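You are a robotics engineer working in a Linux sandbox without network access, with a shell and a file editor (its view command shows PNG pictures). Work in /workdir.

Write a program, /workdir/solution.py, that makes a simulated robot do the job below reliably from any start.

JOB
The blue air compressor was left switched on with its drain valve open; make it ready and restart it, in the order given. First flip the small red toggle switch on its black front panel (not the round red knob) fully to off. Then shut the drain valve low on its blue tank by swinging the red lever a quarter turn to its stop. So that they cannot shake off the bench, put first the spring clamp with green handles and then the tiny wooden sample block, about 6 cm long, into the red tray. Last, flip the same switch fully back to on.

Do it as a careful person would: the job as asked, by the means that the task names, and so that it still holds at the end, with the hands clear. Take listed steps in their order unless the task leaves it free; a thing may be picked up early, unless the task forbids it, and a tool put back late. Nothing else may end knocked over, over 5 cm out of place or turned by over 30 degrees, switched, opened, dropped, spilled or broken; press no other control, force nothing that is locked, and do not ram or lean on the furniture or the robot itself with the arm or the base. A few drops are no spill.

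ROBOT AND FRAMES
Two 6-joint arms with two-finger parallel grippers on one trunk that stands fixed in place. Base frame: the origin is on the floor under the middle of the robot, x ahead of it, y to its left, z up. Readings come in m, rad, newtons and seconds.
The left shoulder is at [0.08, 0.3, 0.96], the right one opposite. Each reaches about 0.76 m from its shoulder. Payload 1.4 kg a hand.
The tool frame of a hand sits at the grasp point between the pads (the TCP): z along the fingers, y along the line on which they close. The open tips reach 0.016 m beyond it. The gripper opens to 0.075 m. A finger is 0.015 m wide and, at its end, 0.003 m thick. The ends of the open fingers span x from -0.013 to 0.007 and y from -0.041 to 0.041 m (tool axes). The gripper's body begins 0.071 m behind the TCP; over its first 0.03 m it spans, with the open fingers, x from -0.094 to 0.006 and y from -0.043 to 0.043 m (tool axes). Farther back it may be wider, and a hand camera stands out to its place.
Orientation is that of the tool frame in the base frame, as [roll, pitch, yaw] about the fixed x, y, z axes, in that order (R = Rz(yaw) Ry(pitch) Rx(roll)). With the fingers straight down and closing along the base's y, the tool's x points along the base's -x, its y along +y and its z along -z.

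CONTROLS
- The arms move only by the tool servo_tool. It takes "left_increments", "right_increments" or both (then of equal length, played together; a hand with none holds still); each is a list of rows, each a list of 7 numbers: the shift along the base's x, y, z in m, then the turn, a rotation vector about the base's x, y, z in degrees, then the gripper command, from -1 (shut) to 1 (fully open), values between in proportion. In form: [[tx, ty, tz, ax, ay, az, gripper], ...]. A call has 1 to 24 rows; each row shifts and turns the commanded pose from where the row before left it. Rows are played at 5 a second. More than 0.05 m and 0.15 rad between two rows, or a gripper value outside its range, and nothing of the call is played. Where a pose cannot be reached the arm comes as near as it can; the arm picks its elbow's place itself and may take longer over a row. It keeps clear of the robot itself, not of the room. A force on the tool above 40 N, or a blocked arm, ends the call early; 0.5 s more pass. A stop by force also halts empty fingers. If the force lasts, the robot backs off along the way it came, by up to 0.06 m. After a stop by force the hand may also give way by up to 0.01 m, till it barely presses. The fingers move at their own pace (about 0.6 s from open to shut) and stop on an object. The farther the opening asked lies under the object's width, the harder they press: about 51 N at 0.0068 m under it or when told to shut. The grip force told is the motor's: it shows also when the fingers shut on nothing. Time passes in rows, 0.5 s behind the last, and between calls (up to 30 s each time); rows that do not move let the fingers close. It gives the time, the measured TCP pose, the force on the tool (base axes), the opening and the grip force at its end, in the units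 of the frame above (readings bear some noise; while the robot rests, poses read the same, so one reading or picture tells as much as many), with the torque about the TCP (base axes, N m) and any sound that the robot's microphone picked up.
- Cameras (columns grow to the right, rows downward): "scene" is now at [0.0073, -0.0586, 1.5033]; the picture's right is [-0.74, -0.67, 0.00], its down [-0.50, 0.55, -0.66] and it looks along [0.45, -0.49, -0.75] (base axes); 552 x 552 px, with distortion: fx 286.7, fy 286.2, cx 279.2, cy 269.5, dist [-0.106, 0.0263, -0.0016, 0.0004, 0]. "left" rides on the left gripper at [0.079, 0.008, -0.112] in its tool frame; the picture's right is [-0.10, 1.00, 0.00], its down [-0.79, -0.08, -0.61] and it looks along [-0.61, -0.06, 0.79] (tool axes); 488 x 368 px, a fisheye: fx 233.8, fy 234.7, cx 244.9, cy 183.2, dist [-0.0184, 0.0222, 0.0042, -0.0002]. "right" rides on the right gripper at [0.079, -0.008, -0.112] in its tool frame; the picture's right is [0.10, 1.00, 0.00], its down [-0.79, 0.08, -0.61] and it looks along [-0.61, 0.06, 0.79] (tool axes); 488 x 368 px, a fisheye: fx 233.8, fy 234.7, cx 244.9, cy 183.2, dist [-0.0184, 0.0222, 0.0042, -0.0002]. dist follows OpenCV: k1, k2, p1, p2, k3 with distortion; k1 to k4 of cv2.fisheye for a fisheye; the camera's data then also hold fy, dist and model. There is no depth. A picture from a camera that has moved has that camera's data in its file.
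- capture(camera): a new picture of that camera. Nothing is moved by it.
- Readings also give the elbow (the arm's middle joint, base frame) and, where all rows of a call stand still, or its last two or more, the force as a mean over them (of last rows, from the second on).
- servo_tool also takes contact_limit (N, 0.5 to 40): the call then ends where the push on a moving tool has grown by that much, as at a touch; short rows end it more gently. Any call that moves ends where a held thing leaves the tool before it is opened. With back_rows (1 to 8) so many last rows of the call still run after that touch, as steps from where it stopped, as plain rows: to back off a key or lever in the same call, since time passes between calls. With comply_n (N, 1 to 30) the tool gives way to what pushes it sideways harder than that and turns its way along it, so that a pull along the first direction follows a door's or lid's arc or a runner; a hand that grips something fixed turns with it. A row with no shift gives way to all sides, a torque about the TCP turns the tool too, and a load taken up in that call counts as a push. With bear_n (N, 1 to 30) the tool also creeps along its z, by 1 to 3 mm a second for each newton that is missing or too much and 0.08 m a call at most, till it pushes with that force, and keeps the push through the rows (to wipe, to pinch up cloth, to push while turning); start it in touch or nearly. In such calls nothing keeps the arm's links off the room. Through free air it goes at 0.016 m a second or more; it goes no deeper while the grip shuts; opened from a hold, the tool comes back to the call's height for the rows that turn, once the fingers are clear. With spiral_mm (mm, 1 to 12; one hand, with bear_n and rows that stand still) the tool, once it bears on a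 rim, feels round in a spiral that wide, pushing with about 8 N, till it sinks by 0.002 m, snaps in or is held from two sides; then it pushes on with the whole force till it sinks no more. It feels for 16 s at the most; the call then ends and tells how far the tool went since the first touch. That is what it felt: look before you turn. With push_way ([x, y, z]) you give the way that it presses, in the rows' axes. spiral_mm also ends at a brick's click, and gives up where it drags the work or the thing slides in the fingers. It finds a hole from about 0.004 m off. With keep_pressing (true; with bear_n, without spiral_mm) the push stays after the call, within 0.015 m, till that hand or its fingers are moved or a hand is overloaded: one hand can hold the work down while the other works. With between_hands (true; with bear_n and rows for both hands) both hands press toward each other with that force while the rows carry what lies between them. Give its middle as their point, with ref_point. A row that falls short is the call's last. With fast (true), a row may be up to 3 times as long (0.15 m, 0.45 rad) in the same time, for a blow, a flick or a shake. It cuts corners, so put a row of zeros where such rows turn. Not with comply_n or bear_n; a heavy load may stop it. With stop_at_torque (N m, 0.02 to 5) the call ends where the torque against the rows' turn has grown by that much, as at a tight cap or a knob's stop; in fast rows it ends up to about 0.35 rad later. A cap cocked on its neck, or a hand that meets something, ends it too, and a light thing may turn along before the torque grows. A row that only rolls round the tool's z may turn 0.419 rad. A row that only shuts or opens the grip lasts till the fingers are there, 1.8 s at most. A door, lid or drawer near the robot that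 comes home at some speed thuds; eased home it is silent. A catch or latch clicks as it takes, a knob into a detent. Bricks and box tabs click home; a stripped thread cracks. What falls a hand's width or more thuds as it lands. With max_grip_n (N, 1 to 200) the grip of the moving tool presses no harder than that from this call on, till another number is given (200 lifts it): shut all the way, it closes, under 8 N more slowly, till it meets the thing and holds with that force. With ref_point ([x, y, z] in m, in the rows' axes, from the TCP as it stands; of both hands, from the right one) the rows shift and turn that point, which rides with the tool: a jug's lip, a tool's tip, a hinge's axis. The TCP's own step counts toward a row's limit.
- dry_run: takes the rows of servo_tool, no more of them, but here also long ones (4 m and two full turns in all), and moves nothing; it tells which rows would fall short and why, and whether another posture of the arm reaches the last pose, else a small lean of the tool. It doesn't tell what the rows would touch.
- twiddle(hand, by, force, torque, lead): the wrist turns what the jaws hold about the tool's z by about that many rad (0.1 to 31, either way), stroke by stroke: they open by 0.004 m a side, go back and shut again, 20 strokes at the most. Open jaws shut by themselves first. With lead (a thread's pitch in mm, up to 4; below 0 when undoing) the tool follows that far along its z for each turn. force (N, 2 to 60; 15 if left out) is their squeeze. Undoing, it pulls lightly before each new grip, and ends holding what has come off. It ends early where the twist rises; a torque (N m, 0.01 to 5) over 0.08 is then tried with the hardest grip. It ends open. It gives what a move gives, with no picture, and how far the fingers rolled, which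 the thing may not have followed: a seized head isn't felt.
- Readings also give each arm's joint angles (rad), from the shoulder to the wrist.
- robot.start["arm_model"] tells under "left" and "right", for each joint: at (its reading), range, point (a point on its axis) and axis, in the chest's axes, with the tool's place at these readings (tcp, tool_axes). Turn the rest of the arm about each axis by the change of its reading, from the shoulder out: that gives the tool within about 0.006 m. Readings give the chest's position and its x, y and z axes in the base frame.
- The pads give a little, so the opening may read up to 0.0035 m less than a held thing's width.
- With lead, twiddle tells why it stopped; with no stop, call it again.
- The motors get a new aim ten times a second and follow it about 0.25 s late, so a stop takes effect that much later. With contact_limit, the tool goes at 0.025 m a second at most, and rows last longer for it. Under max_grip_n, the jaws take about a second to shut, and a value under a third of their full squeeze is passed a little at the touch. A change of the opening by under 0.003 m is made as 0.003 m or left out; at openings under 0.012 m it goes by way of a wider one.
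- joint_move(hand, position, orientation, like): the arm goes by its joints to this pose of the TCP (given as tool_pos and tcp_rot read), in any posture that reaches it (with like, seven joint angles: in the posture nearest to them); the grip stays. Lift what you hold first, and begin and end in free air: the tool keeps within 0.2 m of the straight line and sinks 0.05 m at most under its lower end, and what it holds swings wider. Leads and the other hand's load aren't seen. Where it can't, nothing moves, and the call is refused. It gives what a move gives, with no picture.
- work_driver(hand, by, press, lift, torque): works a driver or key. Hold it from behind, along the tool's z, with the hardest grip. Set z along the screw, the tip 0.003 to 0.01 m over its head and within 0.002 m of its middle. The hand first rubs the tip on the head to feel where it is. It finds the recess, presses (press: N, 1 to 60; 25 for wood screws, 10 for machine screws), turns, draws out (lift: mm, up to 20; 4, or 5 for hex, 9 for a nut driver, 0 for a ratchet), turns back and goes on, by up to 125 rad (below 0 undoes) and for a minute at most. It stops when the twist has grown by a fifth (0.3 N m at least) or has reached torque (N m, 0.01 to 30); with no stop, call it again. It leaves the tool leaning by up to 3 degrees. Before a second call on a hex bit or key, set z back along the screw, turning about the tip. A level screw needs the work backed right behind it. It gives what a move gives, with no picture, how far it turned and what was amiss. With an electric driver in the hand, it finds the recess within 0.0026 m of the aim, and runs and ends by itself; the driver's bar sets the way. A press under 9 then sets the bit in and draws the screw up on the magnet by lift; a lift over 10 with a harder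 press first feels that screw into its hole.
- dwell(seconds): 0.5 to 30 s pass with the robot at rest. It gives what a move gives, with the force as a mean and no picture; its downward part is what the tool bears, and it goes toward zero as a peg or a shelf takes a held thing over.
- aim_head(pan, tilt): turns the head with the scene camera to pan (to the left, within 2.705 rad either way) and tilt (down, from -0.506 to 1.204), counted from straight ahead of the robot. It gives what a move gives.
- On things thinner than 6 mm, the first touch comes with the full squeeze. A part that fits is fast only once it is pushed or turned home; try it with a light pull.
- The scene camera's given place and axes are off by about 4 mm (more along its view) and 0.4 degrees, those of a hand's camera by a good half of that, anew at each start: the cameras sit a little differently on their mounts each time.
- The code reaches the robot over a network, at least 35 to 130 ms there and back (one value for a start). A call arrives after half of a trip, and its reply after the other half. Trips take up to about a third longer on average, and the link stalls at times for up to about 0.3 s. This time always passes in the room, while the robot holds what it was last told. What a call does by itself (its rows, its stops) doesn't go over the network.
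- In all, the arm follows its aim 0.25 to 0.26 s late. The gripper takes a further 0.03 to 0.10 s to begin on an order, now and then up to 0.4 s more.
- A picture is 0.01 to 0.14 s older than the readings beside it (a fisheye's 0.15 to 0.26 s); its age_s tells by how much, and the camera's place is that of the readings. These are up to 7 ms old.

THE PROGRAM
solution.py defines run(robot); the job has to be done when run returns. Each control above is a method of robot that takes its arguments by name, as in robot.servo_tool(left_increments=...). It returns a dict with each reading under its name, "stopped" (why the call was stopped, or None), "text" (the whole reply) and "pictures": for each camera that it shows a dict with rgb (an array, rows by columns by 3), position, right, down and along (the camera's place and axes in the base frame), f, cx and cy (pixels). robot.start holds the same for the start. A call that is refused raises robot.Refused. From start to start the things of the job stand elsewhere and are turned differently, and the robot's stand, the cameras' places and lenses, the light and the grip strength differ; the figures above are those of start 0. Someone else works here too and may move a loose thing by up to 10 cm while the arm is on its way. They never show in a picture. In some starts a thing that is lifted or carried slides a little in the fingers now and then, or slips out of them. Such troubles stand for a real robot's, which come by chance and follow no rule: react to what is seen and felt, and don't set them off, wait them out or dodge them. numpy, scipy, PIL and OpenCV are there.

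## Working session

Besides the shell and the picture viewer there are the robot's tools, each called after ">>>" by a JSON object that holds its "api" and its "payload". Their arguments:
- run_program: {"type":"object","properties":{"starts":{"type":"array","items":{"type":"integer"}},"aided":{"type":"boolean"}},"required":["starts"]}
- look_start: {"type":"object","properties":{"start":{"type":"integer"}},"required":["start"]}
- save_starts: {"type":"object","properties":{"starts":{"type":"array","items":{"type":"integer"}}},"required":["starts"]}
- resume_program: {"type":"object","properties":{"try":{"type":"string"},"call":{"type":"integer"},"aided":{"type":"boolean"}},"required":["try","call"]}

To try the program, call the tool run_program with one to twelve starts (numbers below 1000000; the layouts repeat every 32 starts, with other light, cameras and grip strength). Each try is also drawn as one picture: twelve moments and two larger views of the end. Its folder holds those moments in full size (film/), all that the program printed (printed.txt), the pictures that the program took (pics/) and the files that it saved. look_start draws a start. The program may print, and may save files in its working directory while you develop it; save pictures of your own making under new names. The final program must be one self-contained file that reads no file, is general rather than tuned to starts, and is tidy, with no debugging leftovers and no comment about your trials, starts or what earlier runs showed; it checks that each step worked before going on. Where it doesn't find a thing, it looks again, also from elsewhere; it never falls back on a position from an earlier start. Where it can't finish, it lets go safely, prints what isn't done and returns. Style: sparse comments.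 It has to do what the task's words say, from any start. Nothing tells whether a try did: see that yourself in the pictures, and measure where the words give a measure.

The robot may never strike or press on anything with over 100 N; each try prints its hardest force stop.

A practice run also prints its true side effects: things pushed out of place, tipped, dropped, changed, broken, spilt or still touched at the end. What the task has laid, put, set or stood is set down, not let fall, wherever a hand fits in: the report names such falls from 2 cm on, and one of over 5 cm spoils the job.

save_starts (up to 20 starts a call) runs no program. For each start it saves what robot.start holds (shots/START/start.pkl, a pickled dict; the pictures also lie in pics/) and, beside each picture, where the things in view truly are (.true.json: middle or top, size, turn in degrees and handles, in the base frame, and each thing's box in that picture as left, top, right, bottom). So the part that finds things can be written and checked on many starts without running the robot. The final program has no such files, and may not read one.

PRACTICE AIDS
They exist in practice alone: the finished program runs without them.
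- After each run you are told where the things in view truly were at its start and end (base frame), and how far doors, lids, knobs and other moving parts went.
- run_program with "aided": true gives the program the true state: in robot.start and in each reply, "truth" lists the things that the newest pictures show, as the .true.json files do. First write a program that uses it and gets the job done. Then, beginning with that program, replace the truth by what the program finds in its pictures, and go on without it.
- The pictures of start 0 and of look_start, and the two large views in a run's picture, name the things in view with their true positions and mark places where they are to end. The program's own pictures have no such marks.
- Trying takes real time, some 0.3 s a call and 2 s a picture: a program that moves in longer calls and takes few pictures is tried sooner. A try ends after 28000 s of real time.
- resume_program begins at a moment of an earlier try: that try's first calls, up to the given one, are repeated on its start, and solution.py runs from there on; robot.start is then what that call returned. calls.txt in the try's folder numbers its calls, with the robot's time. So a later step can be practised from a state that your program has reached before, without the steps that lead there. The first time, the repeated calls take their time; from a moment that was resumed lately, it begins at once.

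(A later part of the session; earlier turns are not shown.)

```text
truly, at the start (base frame, m): compressor switch middle [0.681, -0.02, 1.064], turned to 24.0 degrees (shut -24.0, open 24.0); tank drain valve middle [0.687, 0.01, 0.951], turned to 90.0 degrees (shut 0.0, open 90.0); spring clamp middle [0.489, 0.123, 0.89], turned 151.0 degrees; reject tray middle [0.508, -0.145, 0.91], turned 90.0 degrees; oak sample middle [0.353, -0.149, 0.889], turned -166.0 degrees; newel block middle [0.48, 0.3, 0.924], turned -10.0 degrees; nailer trigger middle [0.444, -0.415, 0.906], slid to -0.0 (shut 0.0, open 0.006); brad nailer middle [0.487, -0.395, 0.906], turned 90.0 degrees; nailer safety nose middle [0.39, -0.292, 0.906], slid to -0.0 (shut 0.0, open 0.006); spring clamp handle middle [0.501, 0.161, 0.89], turned to -0.0 degrees (shut 0.0, open 38.0); vise jaw middle [0.27, 0.6, 0.955], slid to 0.0493 (shut 0.0, open 0.1); vise screw middle [0.201, 0.568, 0.888], turned to 3547.5 degrees (shut 0.0, open 7200.0); nailer magazine middle [0.51, -0.301, 0.904], slid to 0.0 (shut 0.0, open 0.11); niche back middle [0.38, -0.75, 0.886], turned -93.0 degrees; hinges drawer middle [0.514, 0.393, 0.761], slid to 0.0 (shut 0.0, open 0.328); safety valve ring middle [0.675, 0.17, 1.058], slid to -0.0 (shut 0.0, open 0.008)
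truly, at the end (base frame, m): compressor switch middle [0.681, -0.02, 1.064], turned to 24.0 degrees (shut -24.0, open 24.0); tank drain valve middle [0.687, -0.009, 0.931], turned to -0.0 degrees (shut 0.0, open 90.0); spring clamp middle [0.518, -0.148, 0.894], turned -120.0 degrees; reject tray middle [0.508, -0.145, 0.91], turned 90.0 degrees; oak sample middle [0.54, -0.192, 0.893], turned -121.0 degrees; vise jaw middle [0.27, 0.6, 0.955], slid to 0.0493 (shut 0.0, open 0.1); nailer trigger middle [0.444, -0.415, 0.906], slid to -0.0 (shut 0.0, open 0.006); brad nailer middle [0.487, -0.395, 0.906], turned 90.0 degrees; nailer safety nose middle [0.39, -0.292, 0.906], slid to -0.0 (shut 0.0, open 0.006); vise screw middle [0.201, 0.568, 0.888], turned to 3547.5 degrees (shut 0.0, open 7200.0); newel block middle [0.48, 0.3, 0.924], turned -10.0 degrees; nailer magazine middle [0.51, -0.301, 0.904], slid to 0.0 (shut 0.0, open 0.11); nailer magazine catch middle [0.575, -0.286, 0.906], turned to -0.0 degrees (shut 0.0, open 14.0); niche back middle [0.38, -0.75, 0.886], turned -93.0 degrees; staple gun lever middle [0.581, -0.804, 1.004], turned to -0.0 degrees (shut 0.0, open 24.0)
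truly, parts that move: compressor switch turns from -24 (shut) to 24 (open) degrees: 24 at the start, -24 to 24 on the way, 24 at the end; tank drain valve turns from 0 (shut) to 90 (open) degrees: 90 at the start, -0 to 90 on the way, -0 at the end; nailer trigger slides from 0 (shut) to 6 (open) mm: -0 at the start, -0 to -0 on the way, -0 at the end; nailer safety nose slides from 0 (shut) to 6 (open) mm: -0 at the start, -0 to -0 on the way, -0 at the end; spring clamp handle turns from 0 (shut) to 38 (open) degrees: -0 at the start, -0 to -0 on the way, -0 at the end; vise jaw slides from 0 (shut) to 100 (open) mm: 49.3 at the start, 49.3 to 49.3 on the way, 49.3 at the end; vise screw turns from 0 (shut) to 7200 (open) degrees: 3547.5 at the start, 3547.5 to 3547.5 on the way, 3547.5 at the end; nailer magazine slides from 0 (shut) to 110 (open) mm: 0 at the start, 0 to 0 on the way, 0 at the end
Done: switch off
Done: drain valve shut
Done: clamp into the tray
Done: block into the tray
Done: switch on

start 1014: the program ran to its end; ended at 314 s after 190 calls; force stops 0; side effects: none; picture: runs/033_start1014/film.png
truly, at the start (base frame, m): compressor switch middle [0.731, 0.03, 1.064], turned to 24.0 degrees (shut -24.0, open 24.0); tank drain valve middle [0.737, 0.06, 0.951], turned to 90.0 degrees (shut 0.0, open 90.0); spring clamp middle [0.47, 0.172, 0.89], turned 70.0 degrees; reject tray middle [0.558, -0.095, 0.91], turned 90.0 degrees; oak sample middle [0.411, 0.042, 0.889], turned -19.0 degrees; nailer safety nose middle [0.44, -0.242, 0.906], slid to -0.0 (shut 0.0, open 0.006); brad nailer middle [0.537, -0.345, 0.906], turned 90.0 degrees; newel block middle [0.53, 0.35, 0.924], turned -10.0 degrees; spring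 clamp handle middle [0.51, 0.167, 0.89], turned to -0.0 degrees (shut 0.0, open 38.0); nailer magazine middle [0.56, -0.251, 0.904], slid to 0.0 (shut 0.0, open 0.11); pulls drawer middle [0.564, -0.173, 0.761], slid to 0.0 (shut 0.0, open 0.328); hinges drawer middle [0.564, 0.443, 0.761], slid to 0.0 (shut 0.0, open 0.328); nailer magazine catch middle [0.625, -0.236, 0.906], turned to -0.0 degrees (shut 0.0, open 14.0); niche back middle [0.43, -0.7, 0.886], turned -93.0 degrees
truly, at the end (base frame, m): compressor switch middle [0.731, 0.03, 1.064], turned to 24.0 degrees (shut -24.0, open 24.0); tank drain valve middle [0.738, 0.04, 0.931], turned to -0.0 degrees (shut 0.0, open 90.0); spring clamp middle [0.562, -0.105, 0.894], turned 75.0 degrees; reject tray middle [0.558, -0.095, 0.91], turned 90.0 degrees; oak sample middle [0.518, -0.073, 0.893], turned 0.0 degrees; vise jaw middle [0.32, 0.65, 0.955], slid to 0.0493 (shut 0.0, open 0.1); vise screw middle [0.251, 0.618, 0.888], turned to 3547.5 degrees (shut 0.0, open 7200.0); nailer trigger middle [0.494, -0.365, 0.906], slid to -0.0 (shut 0.0, open 0.006); brad nailer middle [0.537, -0.345, 0.906], turned 90.0 degrees; nailer safety nose middle [0.44, -0.242, 0.906], slid to -0.0 (shut 0.0, open 0.006); newel block middle [0.53, 0.35, 0.924], turned -10.0 degrees; niche back middle [0.43, -0.7, 0.886], turned -93.0 degrees; nailer magazine middle [0.56, -0.251, 0.904], slid to 0.0 (shut 0.0, open 0.11); staple gun lever middle [0.631, -0.754, 1.004], turned to -0.0 degrees (shut 0.0, open 24.0); nailer magazine catch middle [0.625, -0.236, 0.906], turned to -0.0 degrees (shut 0.0, open 14.0)
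truly, parts that move: compressor switch turns from -24 (shut) to 24 (open) degrees: 24 at the start, -24 to 24 on the way, 24 at the end; tank drain valve turns from 0 (shut) to 90 (open) degrees: 90 at the start, -0 to 90 on the way, -0 at the end; nailer safety nose slides from 0 (shut) to 6 (open) mm: -0 at the start, -0 to -0 on the way, -0 at the end; spring clamp handle turns from 0 (shut) to 38 (open) degrees: -0 at the start, -0 to -0 on the way, -0 at the end; nailer magazine slides from 0 (shut) to 110 (open) mm: 0 at the start, 0 to 0 on the way, 0 at the end; pulls drawer slides from 0 (shut) to 328 (open) mm: 0 at the start, 0 to 0 on the way, 0 at the end; hinges drawer slides from 0 (shut) to 328 (open) mm: 0 at the start, 0 to 0 on the way, 0 at the end; nailer magazine catch turns from 0 (shut) to 14 (open) degrees: -0 at the start, -0 to -0 on the way, -0 at the end
Done: switch off
Done: drain valve shut
Done: clamp into the tray
Done: block into the tray
Done: switch on

start 1015: the program ran to its end; ended at 319 s after 183 calls; force stops 0; side effects: none; picture: runs/033_start1015/film.png
truly, at the start (base frame, m): compressor switch middle [0.731, -0.07, 1.064], turned to 24.0 degrees (shut -24.0, open 24.0); tank drain valve middle [0.737, -0.04, 0.951], turned to 90.0 degrees (shut 0.0, open 90.0); spring clamp middle [0.539, 0.054, 0.89], turned -118.0 degrees; reject tray middle [0.558, -0.195, 0.91], turned 90.0 degrees; oak sample middle [0.387, 0.019, 0.889], turned -122.0 degrees; vise screw middle [0.251, 0.518, 0.888], turned to 3547.5 degrees (shut 0.0, open 7200.0); newel block middle [0.53, 0.25, 0.924], turned -10.0 degrees; brad nailer middle [0.537, -0.445, 0.906], turned 90.0 degrees; vise jaw middle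 [0.32, 0.55, 0.955], slid to 0.0493 (shut 0.0, open 0.1); nailer magazine middle [0.56, -0.351, 0.904], slid to 0.0 (shut 0.0, open 0.11); pulls drawer middle [0.564, -0.273, 0.761], slid to 0.0 (shut 0.0, open 0.328); hinges drawer middle [0.564, 0.343, 0.761], slid to 0.0 (shut 0.0, open 0.328); spring clamp handle middle [0.5, 0.064, 0.89], turned to -0.0 degrees (shut 0.0, open 38.0)
truly, at the end (base frame, m): compressor switch middle [0.732, -0.071, 1.064], turned to 24.0 degrees (shut -24.0, open 24.0); tank drain valve middle [0.738, -0.06, 0.931], turned to -0.0 degrees (shut 0.0, open 90.0); spring clamp middle [0.593, -0.184, 0.894], turned -75.0 degrees; reject tray middle [0.558, -0.201, 0.91], turned 90.0 degrees; oak sample middle [0.515, -0.248, 0.893], turned -75.0 degrees; vise jaw middle [0.32, 0.55, 0.955], slid to 0.0493 (shut 0.0, open 0.1); vise screw middle [0.251, 0.518, 0.888], turned to 3547.5 degrees (shut 0.0, open 7200.0); nailer trigger middle [0.494, -0.465, 0.906], slid to -0.0 (shut 0.0, open 0.006); brad nailer middle [0.537, -0.445, 0.906], turned 90.0 degrees; nailer safety nose middle [0.44, -0.342, 0.906], slid to -0.0 (shut 0.0, open 0.006); nailer magazine middle [0.56, -0.351, 0.904], slid to 0.0 (shut 0.0, open 0.11); newel block middle [0.53, 0.25, 0.924], turned -10.0 degrees; niche back middle [0.43, -0.8, 0.886], turned -93.0 degrees; nailer magazine catch middle [0.625, -0.336, 0.906], turned to -0.0 degrees (shut 0.0, open 14.0); mixing cup middle [0.42, 0.86, 0.93], turned -90.0 degrees
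truly, parts that move: compressor switch turns from -24 (shut) to 24 (open) degrees: 24 at the start, -24 to 24 on the way, 24 at the end; tank drain valve turns from 0 (shut) to 90 (open) degrees: 90 at the start, -0 to 90 on the way, -0 at the end; vise screw turns from 0 (shut) to 7200 (open) degrees: 3547.5 at the start, 3547.5 to 3547.5 on the way, 3547.5 at the end; vise jaw slides from 0 (shut) to 100 (open) mm: 49.3 at the start, 49.3 to 49.3 on the way, 49.3 at the end; nailer magazine slides from 0 (shut) to 110 (open) mm: 0 at the start, 0 to 0 on the way, 0 at the end; pulls drawer slides from 0 (shut) to 328 (open) mm: 0 at the start, 0 to 0 on the way, 0 at the end; hinges drawer slides from 0 (shut) to 328 (open) mm: 0 at the start, 0 to 0 on the way, 0 at the end; spring clamp handle turns from 0 (shut) to 38 (open) degrees: -0 at the start, -0 to -0 on the way, -0 at the end
Done: switch off
Done: drain valve shut
Done: clamp into the tray
Done: block into the tray
Done: switch on

start 1016: the program ran to its end; ended at 420 s after 260 calls; force stops 0; side effects: none; picture: runs/033_start1016/film.png
truly, at the start (base frame, m): compressor switch middle [0.731, -0.07, 1.064], turned to 24.0 degrees (shut -24.0, open 24.0); tank drain valve middle [0.737, -0.04, 0.951], turned to 90.0 degrees (shut 0.0, open 90.0); spring clamp middle [0.447, 0.057, 0.89], turned 43.0 degrees; reject tray middle [0.558, -0.195, 0.91], turned 90.0 degrees; oak sample middle [0.418, -0.096, 0.889], turned 26.0 degrees; vise screw middle [0.251, 0.518, 0.888], turned to 3547.5 degrees (shut 0.0, open 7200.0); newel block middle [0.53, 0.25, 0.924], turned -10.0 degrees; vise jaw middle [0.32, 0.55, 0.955], slid to 0.0493 (shut 0.0, open 0.1);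 brad nailer middle [0.537, -0.445, 0.906], turned 90.0 degrees; nailer magazine middle [0.56, -0.351, 0.904], slid to 0.0 (shut 0.0, open 0.11); pulls drawer middle [0.564, -0.273, 0.761], slid to 0.0 (shut 0.0, open 0.328); hinges drawer middle [0.564, 0.343, 0.761], slid to 0.0 (shut 0.0, open 0.328); spring clamp handle middle [0.48, 0.034, 0.89], turned to -0.0 degrees (shut 0.0, open 38.0)
truly, at the end (base frame, m): compressor switch middle [0.731, -0.07, 1.064], turned to 24.0 degrees (shut -24.0, open 24.0); tank drain valve middle [0.737, -0.06, 0.931], turned to -0.0 degrees (shut 0.0, open 90.0); spring clamp middle [0.588, -0.178, 0.894], turned -61.0 degrees; reject tray middle [0.558, -0.195, 0.91], turned 90.0 degrees; oak sample middle [0.526, -0.257, 0.893], turned -75.0 degrees; vise jaw middle [0.32, 0.55, 0.955], slid to 0.0493 (shut 0.0, open 0.1); vise screw middle [0.251, 0.518, 0.888], turned to 3547.5 degrees (shut 0.0, open 7200.0); nailer trigger middle [0.494, -0.465, 0.906], slid to -0.0 (shut 0.0, open 0.006); brad nailer middle [0.537, -0.445, 0.906], turned 90.0 degrees; nailer safety nose middle [0.44, -0.342, 0.906], slid to -0.0 (shut 0.0, open 0.006); nailer magazine middle [0.56, -0.351, 0.904], slid to 0.0 (shut 0.0, open 0.11); newel block middle [0.53, 0.25, 0.924], turned -10.0 degrees; niche back middle [0.43, -0.8, 0.886], turned -93.0 degrees; nailer magazine catch middle [0.625, -0.336, 0.906], turned to -0.0 degrees (shut 0.0, open 14.0)
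truly, parts that move: compressor switch turns from -24 (shut) to 24 (open) degrees: 24 at the start, -24 to 24 on the way, 24 at the end; tank drain valve turns from 0 (shut) to 90 (open) degrees: 90 at the start, -0 to 90 on the way, -0 at the end; vise screw turns from 0 (shut) to 7200 (open) degrees: 3547.5 at the start, 3547.5 to 3547.5 on the way, 3547.5 at the end; vise jaw slides from 0 (shut) to 100 (open) mm: 49.3 at the start, 49.3 to 49.3 on the way, 49.3 at the end; nailer magazine slides from 0 (shut) to 110 (open) mm: 0 at the start, 0 to 0 on the way, 0 at the end; pulls drawer slides from 0 (shut) to 328 (open) mm: 0 at the start, 0 to 0 on the way, 0 at the end; hinges drawer slides from 0 (shut) to 328 (open) mm: 0 at the start, 0 to 0 on the way, 0 at the end; spring clamp handle turns from 0 (shut) to 38 (open) degrees: -0 at the start, -0 to -0 on the way, -0 at the end
Done: switch off
Done: drain valve shut
Done: clamp into the tray
Done: block into the tray
Done: switch on

start 1017: the program ran to its end; ended at 846 s after 406 calls; force stops 0; side effects: spring clamp was let fall 2 cm into its place; picture: runs/033_start1017/film.png
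truly, at the start (base frame, m): compressor switch middle [0.731, 0.03, 1.064], turned to 24.0 degrees (shut -24.0, open 24.0); tank drain valve middle [0.737, 0.06, 0.951], turned to 90.0 degrees (shut 0.0, open 90.0); spring clamp middle [0.499, 0.142, 0.89], turned -26.0 degrees; reject tray middle [0.558, -0.095, 0.91], turned 90.0 degrees; oak sample middle [0.356, 0.04, 0.889], turned 118.0 degrees; nailer safety nose middle [0.44, -0.242, 0.906], slid to -0.0 (shut 0.0, open 0.006); brad nailer middle [0.537, -0.345, 0.906], turned 90.0 degrees; newel block middle [0.53, 0.35, 0.924], turned -10.0 degrees; nailer magazine middle [0.56, -0.251, 0.904], slid to 0.0 (shut 0.0, open 0.11); spring clamp handle middle [0.489, 0.103, 0.89], turned to -0.0 degrees (shut 0.0, open 38.0); pulls drawer middle [0.564, -0.173, 0.761], slid to 0.0 (shut 0.0, open 0.328); hinges drawer middle [0.564, 0.443, 0.761], slid to 0.0 (shut 0.0, open 0.328); nailer magazine catch middle [0.625, -0.236, 0.906], turned to -0.0 degrees (shut 0.0, open 14.0); niche back middle [0.43, -0.7, 0.886], turned -93.0 degrees
truly, at the end (base frame, m): compressor switch middle [0.732, 0.029, 1.064], turned to 24.0 degrees (shut -24.0, open 24.0); tank drain valve middle [0.738, 0.04, 0.931], turned to -0.0 degrees (shut 0.0, open 90.0); spring clamp middle [0.599, -0.084, 0.894], turned -77.0 degrees; reject tray middle [0.558, -0.09, 0.91], turned 90.0 degrees; oak sample middle [0.51, -0.136, 0.893], turned 89.0 degrees; vise jaw middle [0.32, 0.65, 0.955], slid to 0.0493 (shut 0.0, open 0.1); vise screw middle [0.251, 0.618, 0.888], turned to 3547.5 degrees (shut 0.0, open 7200.0); nailer trigger middle [0.494, -0.365, 0.906], slid to -0.0 (shut 0.0, open 0.006); brad nailer middle [0.537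, -0.345, 0.906], turned 90.0 degrees; nailer safety nose middle [0.44, -0.242, 0.906], slid to -0.0 (shut 0.0, open 0.006); newel block middle [0.53, 0.35, 0.924], turned -10.0 degrees; niche back middle [0.43, -0.7, 0.886], turned -93.0 degrees; nailer magazine middle [0.56, -0.251, 0.904], slid to 0.0 (shut 0.0, open 0.11); staple gun lever middle [0.631, -0.754, 1.004], turned to -0.0 degrees (shut 0.0, open 24.0); nailer magazine catch middle [0.625, -0.236, 0.906], turned to -0.0 degrees (shut 0.0, open 14.0)
truly, parts that move: compressor switch turns from -24 (shut) to 24 (open) degrees: 24 at the start, -24 to 24 on the way, 24 at the end; tank drain valve turns from 0 (shut) to 90 (open) degrees: 90 at the start, -0 to 90 on the way, -0 at the end; nailer safety nose slides from 0 (shut) to 6 (open) mm: -0 at the start, -0 to -0 on the way, -0 at the end; nailer magazine slides from 0 (shut) to 110 (open) mm: 0 at the start, 0 to 0 on the way, 0 at the end; spring clamp handle turns from 0 (shut) to 38 (open) degrees: -0 at the start, -0 to -0 on the way, -0 at the end; pulls drawer slides from 0 (shut) to 328 (open) mm: 0 at the start, 0 to 0 on the way, 0 at the end; hinges drawer slides from 0 (shut) to 328 (open) mm: 0 at the start, 0 to 0 on the way, 0 at the end; nailer magazine catch turns from 0 (shut) to 14 (open) degrees: -0 at the start, -0 to -0 on the way, -0 at the end
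Done: switch off
Done: drain valve shut
Trying again: the left arm was stopped on its way
Trying again: the left arm was stopped on its way
Trying again: the left arm was stopped on its way
Trying again: the left arm was stopped on its way
Trying again: the left arm was stopped on its way
Trying again: the left arm was stopped on its way
Trying again: the left arm was stopped on its way
Trying again: the left arm was stopped on its way
Trying again: the left arm was stopped on its way
Trying again: the left arm was stopped on its way
Trying again: the left arm was stopped on its way
Trying again: the left arm was stopped on its way
Trouble: the clamp did not get into the tray
Trying again: the left arm was stopped on its way
Trying again: the left arm was stopped on its way
Trying again: the left arm was stopped on its way
Trying again: the left arm was stopped on its way
Trying again: the left arm was stopped on its way
Trying again: the left arm was stopped on its way
Trying again: the left arm was stopped on its way
Trying again: the left arm was stopped on its way
Trying again: the left arm was stopped on its way
Trying again: the left arm was stopped on its way
Trying again: the left arm was stopped on its way
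Trying again: the left arm was stopped on its way
Trying again: the left arm was stopped on its way
Trying again: the left arm was stopped on its way
Trouble: the clamp did not get into the tray
Done: clamp into the tray
Done: block into the tray
Done: switch on

start 1018: the program ran to its end; ended at 337 s after 191 calls; force stops 0; side effects: none; picture: runs/033_start1018/film.png
truly, at the start (base frame, m): compressor switch middle [0.731, 0.13, 1.064], turned to 24.0 degrees (shut -24.0, open 24.0); tank drain valve middle [0.737, 0.16, 0.951], turned to 90.0 degrees (shut 0.0, open 90.0); spring clamp middle [0.446, 0.373, 0.89], turned -5.0 degrees; reject tray middle [0.558, 0.005, 0.91], turned 90.0 degrees; oak sample middle [0.524, 0.211, 0.889], turned 58.0 degrees; spring clamp handle middle [0.451, 0.333, 0.89], turned to -0.0 degrees (shut 0.0, open 38.0); nailer trigger middle [0.494, -0.265, 0.906], slid to -0.0 (shut 0.0, open 0.006); brad nailer middle [0.537, -0.245, 0.906], turned 90.0 degrees; nailer safety nose middle [0.44, -0.142, 0.906], slid to -0.0 (shut 0.0, open 0.006); newel block middle [0.53, 0.45, 0.924], turned -10.0 degrees; nailer magazine middle [0.56, -0.151, 0.904], slid to 0.0 (shut 0.0, open 0.11); niche back middle [0.43, -0.6, 0.886], turned -93.0 degrees; nailer magazine catch middle [0.625, -0.136, 0.906], turned to -0.0 degrees (shut 0.0, open 14.0); pulls drawer middle [0.564, -0.073, 0.761], slid to 0.0 (shut 0.0, open 0.328); hinges drawer middle [0.564, 0.543, 0.761], slid to 0.0 (shut 0.0, open 0.328)
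truly, at the end (base frame, m): compressor switch middle [0.731, 0.13, 1.064], turned to 24.0 degrees (shut -24.0, open 24.0); tank drain valve middle [0.738, 0.14, 0.931], turned to -0.0 degrees (shut 0.0, open 90.0); spring clamp middle [0.602, 0.022, 0.894], turned -75.0 degrees; reject tray middle [0.558, 0.003, 0.91], turned 90.0 degrees; oak sample middle [0.532, -0.046, 0.893], turned 90.0 degrees; vise jaw middle [0.32, 0.75, 0.955], slid to 0.0493 (shut 0.0, open 0.1); vise screw middle [0.251, 0.718, 0.888], turned to 3547.5 degrees (shut 0.0, open 7200.0); brad nailer middle [0.537, -0.245, 0.906], turned 90.0 degrees; nailer trigger middle [0.494, -0.265, 0.906], slid to -0.0 (shut 0.0, open 0.006); niche back middle [0.43, -0.6, 0.886], turned -93.0 degrees; staple gun lever middle [0.631, -0.654, 1.004], turned to -0.0 degrees (shut 0.0, open 24.0); newel block middle [0.53, 0.45, 0.924], turned -10.0 degrees; nailer safety nose middle [0.44, -0.142, 0.906], slid to -0.0 (shut 0.0, open 0.006); nailer magazine middle [0.56, -0.151, 0.904], slid to 0.0 (shut 0.0, open 0.11); staple gun middle [0.63, -0.658, 0.927], turned -100.0 degrees
truly, parts that move: compressor switch turns from -24 (shut) to 24 (open) degrees: 24 at the start, -24 to 24 on the way, 24 at the end; tank drain valve turns from 0 (shut) to 90 (open) degrees: 90 at the start, -0 to 90 on the way, -0 at the end; spring clamp handle turns from 0 (shut) to 38 (open) degrees: -0 at the start, -0 to -0 on the way, -0 at the end; nailer trigger slides from 0 (shut) to 6 (open) mm: -0 at the start, -0 to -0 on the way, -0 at the end; nailer safety nose slides from 0 (shut) to 6 (open) mm: -0 at the start, -0 to -0 on the way, -0 at the end; nailer magazine slides from 0 (shut) to 110 (open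) mm: 0 at the start, 0 to 0 on the way, 0 at the end; nailer magazine catch turns from 0 (shut) to 14 (open) degrees: -0 at the start, -0 to -0 on the way, -0 at the end; pulls drawer slides from 0 (shut) to 328 (open) mm: 0 at the start, 0 to 0 on the way, 0 at the end
Done: switch off
Done: drain valve shut
Done: clamp into the tray
Done: block into the tray
Done: switch on

start 1019: the program ran to its end; ended at 1009 s after 442 calls; force stops 0; side effects: sample block was dropped, not set down; oak sample was let fall 9 cm into its place; picture: runs/033_start1019/film.png
truly, at the start (base frame, m): compressor switch middle [0.731, -0.07, 1.064], turned to 24.0 degrees (shut -24.0, open 24.0); tank drain valve middle [0.737, -0.04, 0.951], turned to 90.0 degrees (shut 0.0, open 90.0); spring clamp middle [0.547, 0.1, 0.89], turned 41.0 degrees; reject tray middle [0.558, -0.195, 0.91], turned 90.0 degrees; oak sample middle [0.419, -0.149, 0.889], turned 173.0 degrees; vise screw middle [0.251, 0.518, 0.888], turned to 3547.5 degrees (shut 0.0, open 7200.0); newel block middle [0.53, 0.25, 0.924], turned -10.0 degrees; brad nailer middle [0.537, -0.445, 0.906], turned 90.0 degrees; nailer magazine middle [0.56, -0.351, 0.904], slid to 0.0 (shut 0.0, open 0.11); vise jaw middle [0.32, 0.55, 0.955], slid to 0.0493 (shut 0.0, open 0.1); pulls drawer middle [0.564, -0.273, 0.761], slid to 0.0 (shut 0.0, open 0.328); hinges drawer middle [0.564, 0.343, 0.761], slid to 0.0 (shut 0.0, open 0.328); spring clamp handle middle [0.58, 0.076, 0.89], turned to -0.0 degrees (shut 0.0, open 38.0)
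truly, at the end (base frame, m): tank drain valve middle [0.738, -0.06, 0.931], turned to -0.0 degrees (shut 0.0, open 90.0); spring clamp middle [0.556, -0.21, 0.894], turned 90.0 degrees; reject tray middle [0.558, -0.195, 0.91], turned 90.0 degrees; oak sample middle [0.519, -0.159, 0.893], turned 90.0 degrees; vise jaw middle [0.32, 0.55, 0.955], slid to 0.0493 (shut 0.0, open 0.1); vise screw middle [0.251, 0.518, 0.888], turned to 3547.5 degrees (shut 0.0, open 7200.0); nailer trigger middle [0.494, -0.466, 0.906], slid to -0.0 (shut 0.0, open 0.006); brad nailer middle [0.537, -0.446, 0.906], turned 90.0 degrees; nailer safety nose middle [0.441, -0.343, 0.906], slid to -0.0 (shut 0.0, open 0.006); newel block middle [0.53, 0.25, 0.924], turned -10.0 degrees; nailer magazine middle [0.561, -0.352, 0.905], slid to 0.001 (shut 0.0, open 0.11); niche back middle [0.43, -0.8, 0.886], turned -93.0 degrees; mixing cup middle [0.42, 0.86, 0.93], turned -90.0 degrees; nailer magazine catch middle [0.626, -0.338, 0.906], turned to -0.0 degrees (shut 0.0, open 14.0)
truly, parts that move: compressor switch turns from -24 (shut) to 24 (open) degrees: 24 at the start, -24 to 24 on the way, 24 at the end; tank drain valve turns from 0 (shut) to 90 (open) degrees: 90 at the start, -0 to 90 on the way, -0 at the end; vise screw turns from 0 (shut) to 7200 (open) degrees: 3547.5 at the start, 3547.5 to 3547.5 on the way, 3547.5 at the end; nailer magazine slides from 0 (shut) to 110 (open) mm: 0 at the start, 0 to 1 on the way, 1 at the end; vise jaw slides from 0 (shut) to 100 (open) mm: 49.3 at the start, 49.3 to 49.3 on the way, 49.3 at the end; pulls drawer slides from 0 (shut) to 328 (open) mm: 0 at the start, 0 to 0 on the way, 0 at the end; hinges drawer slides from 0 (shut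) to 328 (open) mm: 0 at the start, 0 to 0 on the way, 0 at the end; spring clamp handle turns from 0 (shut) to 38 (open) degrees: -0 at the start, -0 to -0 on the way, -0 at the end
Done: switch off
Done: drain valve shut
Done: clamp into the tray
Trying again: the right arm was stopped on its way
Trying again: the block is out of reach
Done: block into the tray
Done: switch on

start 1020: the program ran to its end; ended at 373 s after 218 calls; force stops 0; side effects: none; picture: runs/033_start1020/film.png
truly, at the start (base frame, m): compressor switch middle [0.731, 0.03, 1.064], turned to 24.0 degrees (shut -24.0, open 24.0); tank drain valve middle [0.737, 0.06, 0.951], turned to 90.0 degrees (shut 0.0, open 90.0); spring clamp middle [0.556, 0.155, 0.89], turned -62.0 degrees; reject tray middle [0.558, -0.095, 0.91], turned 90.0 degrees; oak sample middle [0.37, -0.037, 0.889], turned -44.0 degrees; nailer safety nose middle [0.44, -0.242, 0.906], slid to -0.0 (shut 0.0, open 0.006); nailer trigger middle [0.494, -0.365, 0.906], slid to -0.0 (shut 0.0, open 0.006); brad nailer middle [0.537, -0.345, 0.906], turned 90.0 degrees; newel block middle [0.53, 0.35, 0.924], turned -10.0 degrees; nailer magazine middle [0.56, -0.251, 0.904], slid to 0.0 (shut 0.0, open 0.11); spring clamp handle middle [0.525, 0.129, 0.89], turned to -0.0 degrees (shut 0.0, open 38.0); pulls drawer middle [0.564, -0.173, 0.761], slid to 0.0 (shut 0.0, open 0.328); hinges drawer middle [0.564, 0.443, 0.761], slid to 0.0 (shut 0.0, open 0.328); nailer magazine catch middle [0.625, -0.236, 0.906], turned to -0.0 degrees (shut 0.0, open 14.0); niche back middle [0.43, -0.7, 0.886], turned -93.0 degrees
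truly, at the end (base frame, m): compressor switch middle [0.731, 0.03, 1.064], turned to 24.0 degrees (shut -24.0, open 24.0); tank drain valve middle [0.738, 0.04, 0.931], turned to -0.0 degrees (shut 0.0, open 90.0); spring clamp middle [0.608, -0.099, 0.894], turned -89.0 degrees; reject tray middle [0.558, -0.095, 0.91], turned 90.0 degrees; oak sample middle [0.522, -0.129, 0.893], turned -91.0 degrees; vise jaw middle [0.32, 0.65, 0.955], slid to 0.0493 (shut 0.0, open 0.1); vise screw middle [0.251, 0.618, 0.888], turned to 3547.5 degrees (shut 0.0, open 7200.0); nailer trigger middle [0.494, -0.365, 0.906], slid to -0.0 (shut 0.0, open 0.006); brad nailer middle [0.537, -0.345, 0.906], turned 90.0 degrees; nailer safety nose middle [0.44, -0.242, 0.906], slid to -0.0 (shut 0.0, open 0.006); niche back middle [0.43, -0.7, 0.886], turned -93.0 degrees; newel block middle [0.53, 0.35, 0.924], turned -10.0 degrees; nailer magazine middle [0.56, -0.251, 0.904], slid to 0.0 (shut 0.0, open 0.11); staple gun lever middle [0.631, -0.754, 1.004], turned to -0.0 degrees (shut 0.0, open 24.0); nailer magazine catch middle [0.625, -0.236, 0.906], turned to -0.0 degrees (shut 0.0, open 14.0)
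truly, parts that move: compressor switch turns from -24 (shut) to 24 (open) degrees: 24 at the start, -24 to 24 on the way, 24 at the end; tank drain valve turns from 0 (shut) to 90 (open) degrees: 90 at the start, -0 to 90 on the way, -0 at the end; nailer safety nose slides from 0 (shut) to 6 (open) mm: -0 at the start, -0 to -0 on the way, -0 at the end; nailer trigger slides from 0 (shut) to 6 (open) mm: -0 at the start, -0 to -0 on the way, -0 at the end; nailer magazine slides from 0 (shut) to 110 (open) mm: 0 at the start, 0 to 0 on the way, 0 at the end; spring clamp handle turns from 0 (shut) to 38 (open) degrees: -0 at the start, -0 to -0 on the way, -0 at the end; pulls drawer slides from 0 (shut) to 328 (open) mm: 0 at the start, 0 to 0 on the way, 0 at the end; hinges drawer slides from 0 (shut) to 328 (open) mm: 0 at the start, 0 to 0 on the way, 0 at the end
Done: switch off
Done: drain valve shut
Done: clamp into the tray
Done: block into the tray
Done: switch on

start 1021: the program ran to its end; ended at 377 s after 225 calls; force stops 0; side effects: none; picture: runs/033_start1021/film.png
truly, at the start (base frame, m): compressor switch middle [0.731, 0.13, 1.064], turned to 24.0 degrees (shut -24.0, open 24.0); tank drain valve middle [0.737, 0.16, 0.951], turned to 90.0 degrees (shut 0.0, open 90.0); spring clamp middle [0.545, 0.279, 0.89], turned 81.0 degrees; reject tray middle [0.558, 0.005, 0.91], turned 90.0 degrees; oak sample middle [0.36, 0.147, 0.889], turned 70.0 degrees; nailer trigger middle [0.494, -0.265, 0.906], slid to -0.0 (shut 0.0, open 0.006); brad nailer middle [0.537, -0.245, 0.906], turned 90.0 degrees; nailer safety nose middle [0.44, -0.142, 0.906], slid to -0.0 (shut 0.0, open 0.006); newel block middle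 [0.53, 0.45, 0.924], turned -10.0 degrees; spring clamp handle middle [0.586, 0.281, 0.89], turned to -0.0 degrees (shut 0.0, open 38.0); nailer magazine middle [0.56, -0.151, 0.904], slid to 0.0 (shut 0.0, open 0.11); niche back middle [0.43, -0.6, 0.886], turned -93.0 degrees; nailer magazine catch middle [0.625, -0.136, 0.906], turned to -0.0 degrees (shut 0.0, open 14.0); pulls drawer middle [0.564, -0.073, 0.761], slid to 0.0 (shut 0.0, open 0.328); hinges drawer middle [0.564, 0.543, 0.761], slid to 0.0 (shut 0.0, open 0.328)
truly, at the end (base frame, m): compressor switch middle [0.731, 0.13, 1.064], turned to 24.0 degrees (shut -24.0, open 24.0); tank drain valve middle [0.737, 0.141, 0.931], turned to -0.0 degrees (shut 0.0, open 90.0); spring clamp middle [0.541, 0.016, 0.894], turned 90.0 degrees; reject tray middle [0.557, 0.009, 0.91], turned 89.0 degrees; oak sample middle [0.5, 0.06, 0.893], turned 89.0 degrees; vise jaw middle [0.32, 0.75, 0.955], slid to 0.0493 (shut 0.0, open 0.1); vise screw middle [0.251, 0.718, 0.888], turned to 3547.5 degrees (shut 0.0, open 7200.0); brad nailer middle [0.537, -0.245, 0.906], turned 90.0 degrees; nailer trigger middle [0.494, -0.265, 0.906], slid to -0.0 (shut 0.0, open 0.006); niche back middle [0.43, -0.6, 0.886], turned -93.0 degrees; staple gun lever middle [0.631, -0.654, 1.004], turned to -0.0 degrees (shut 0.0, open 24.0); nailer safety nose middle [0.44, -0.142, 0.906], slid to -0.0 (shut 0.0, open 0.006); newel block middle [0.53, 0.45, 0.924], turned -10.0 degrees; nailer magazine middle [0.56, -0.151, 0.904], slid to 0.0 (shut 0.0, open 0.11); staple gun middle [0.63, -0.658, 0.927], turned -100.0 degrees
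truly, parts that move: compressor switch turns from -24 (shut) to 24 (open) degrees: 24 at the start, -24 to 24 on the way, 24 at the end; tank drain valve turns from 0 (shut) to 90 (open) degrees: 90 at the start, -0 to 90 on the way, -0 at the end; nailer trigger slides from 0 (shut) to 6 (open) mm: -0 at the start, -0 to -0 on the way, -0 at the end; nailer safety nose slides from 0 (shut) to 6 (open) mm: -0 at the start, -0 to -0 on the way, -0 at the end; spring clamp handle turns from 0 (shut) to 38 (open) degrees: -0 at the start, -0 to -0 on the way, -0 at the end; nailer magazine slides from 0 (shut) to 110 (open) mm: 0 at the start, 0 to 0 on the way, 0 at the end; nailer magazine catch turns from 0 (shut) to 14 (open) degrees: -0 at the start, -0 to -0 on the way, -0 at the end; pulls drawer slides from 0 (shut) to 328 (open) mm: 0 at the start, 0 to 0 on the way, 0 at the end
Done: switch off
Done: drain valve shut
Trouble: the left arm was stopped on its way
Done: clamp into the tray
Done: block into the tray
Done: switch on
```

```bash
cd /workdir; ls runs | tail -30; wc -l dev/parts/*
```

```text
030_start134
030_start135
030_start136
030_start139
030_start144
030_start152
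030_start158
031_start136
032_start136
032_start152
032_start169
032_start173
032_start174
032_start175
032_start183
032_start187
032_start188
032_start191
033_start1010
033_start1011
033_start1012
033_start1013
033_start1014
033_start1015
033_start1016
033_start1017
033_start1018
033_start1019
033_start1020
033_start1021
   16 dev/parts/00_head.py
   75 dev/parts/10_kin.py
  134 dev/parts/20_shapes.py
  316 dev/parts/30_vision.py
   80 dev/parts/40_room.py
  238 dev/parts/50_arm.py
  265 dev/parts/60_world.py
  156 dev/parts/70_controls.py
  345 dev/parts/80_carry.py
   28 dev/parts/90_run.py
 1653 total
```

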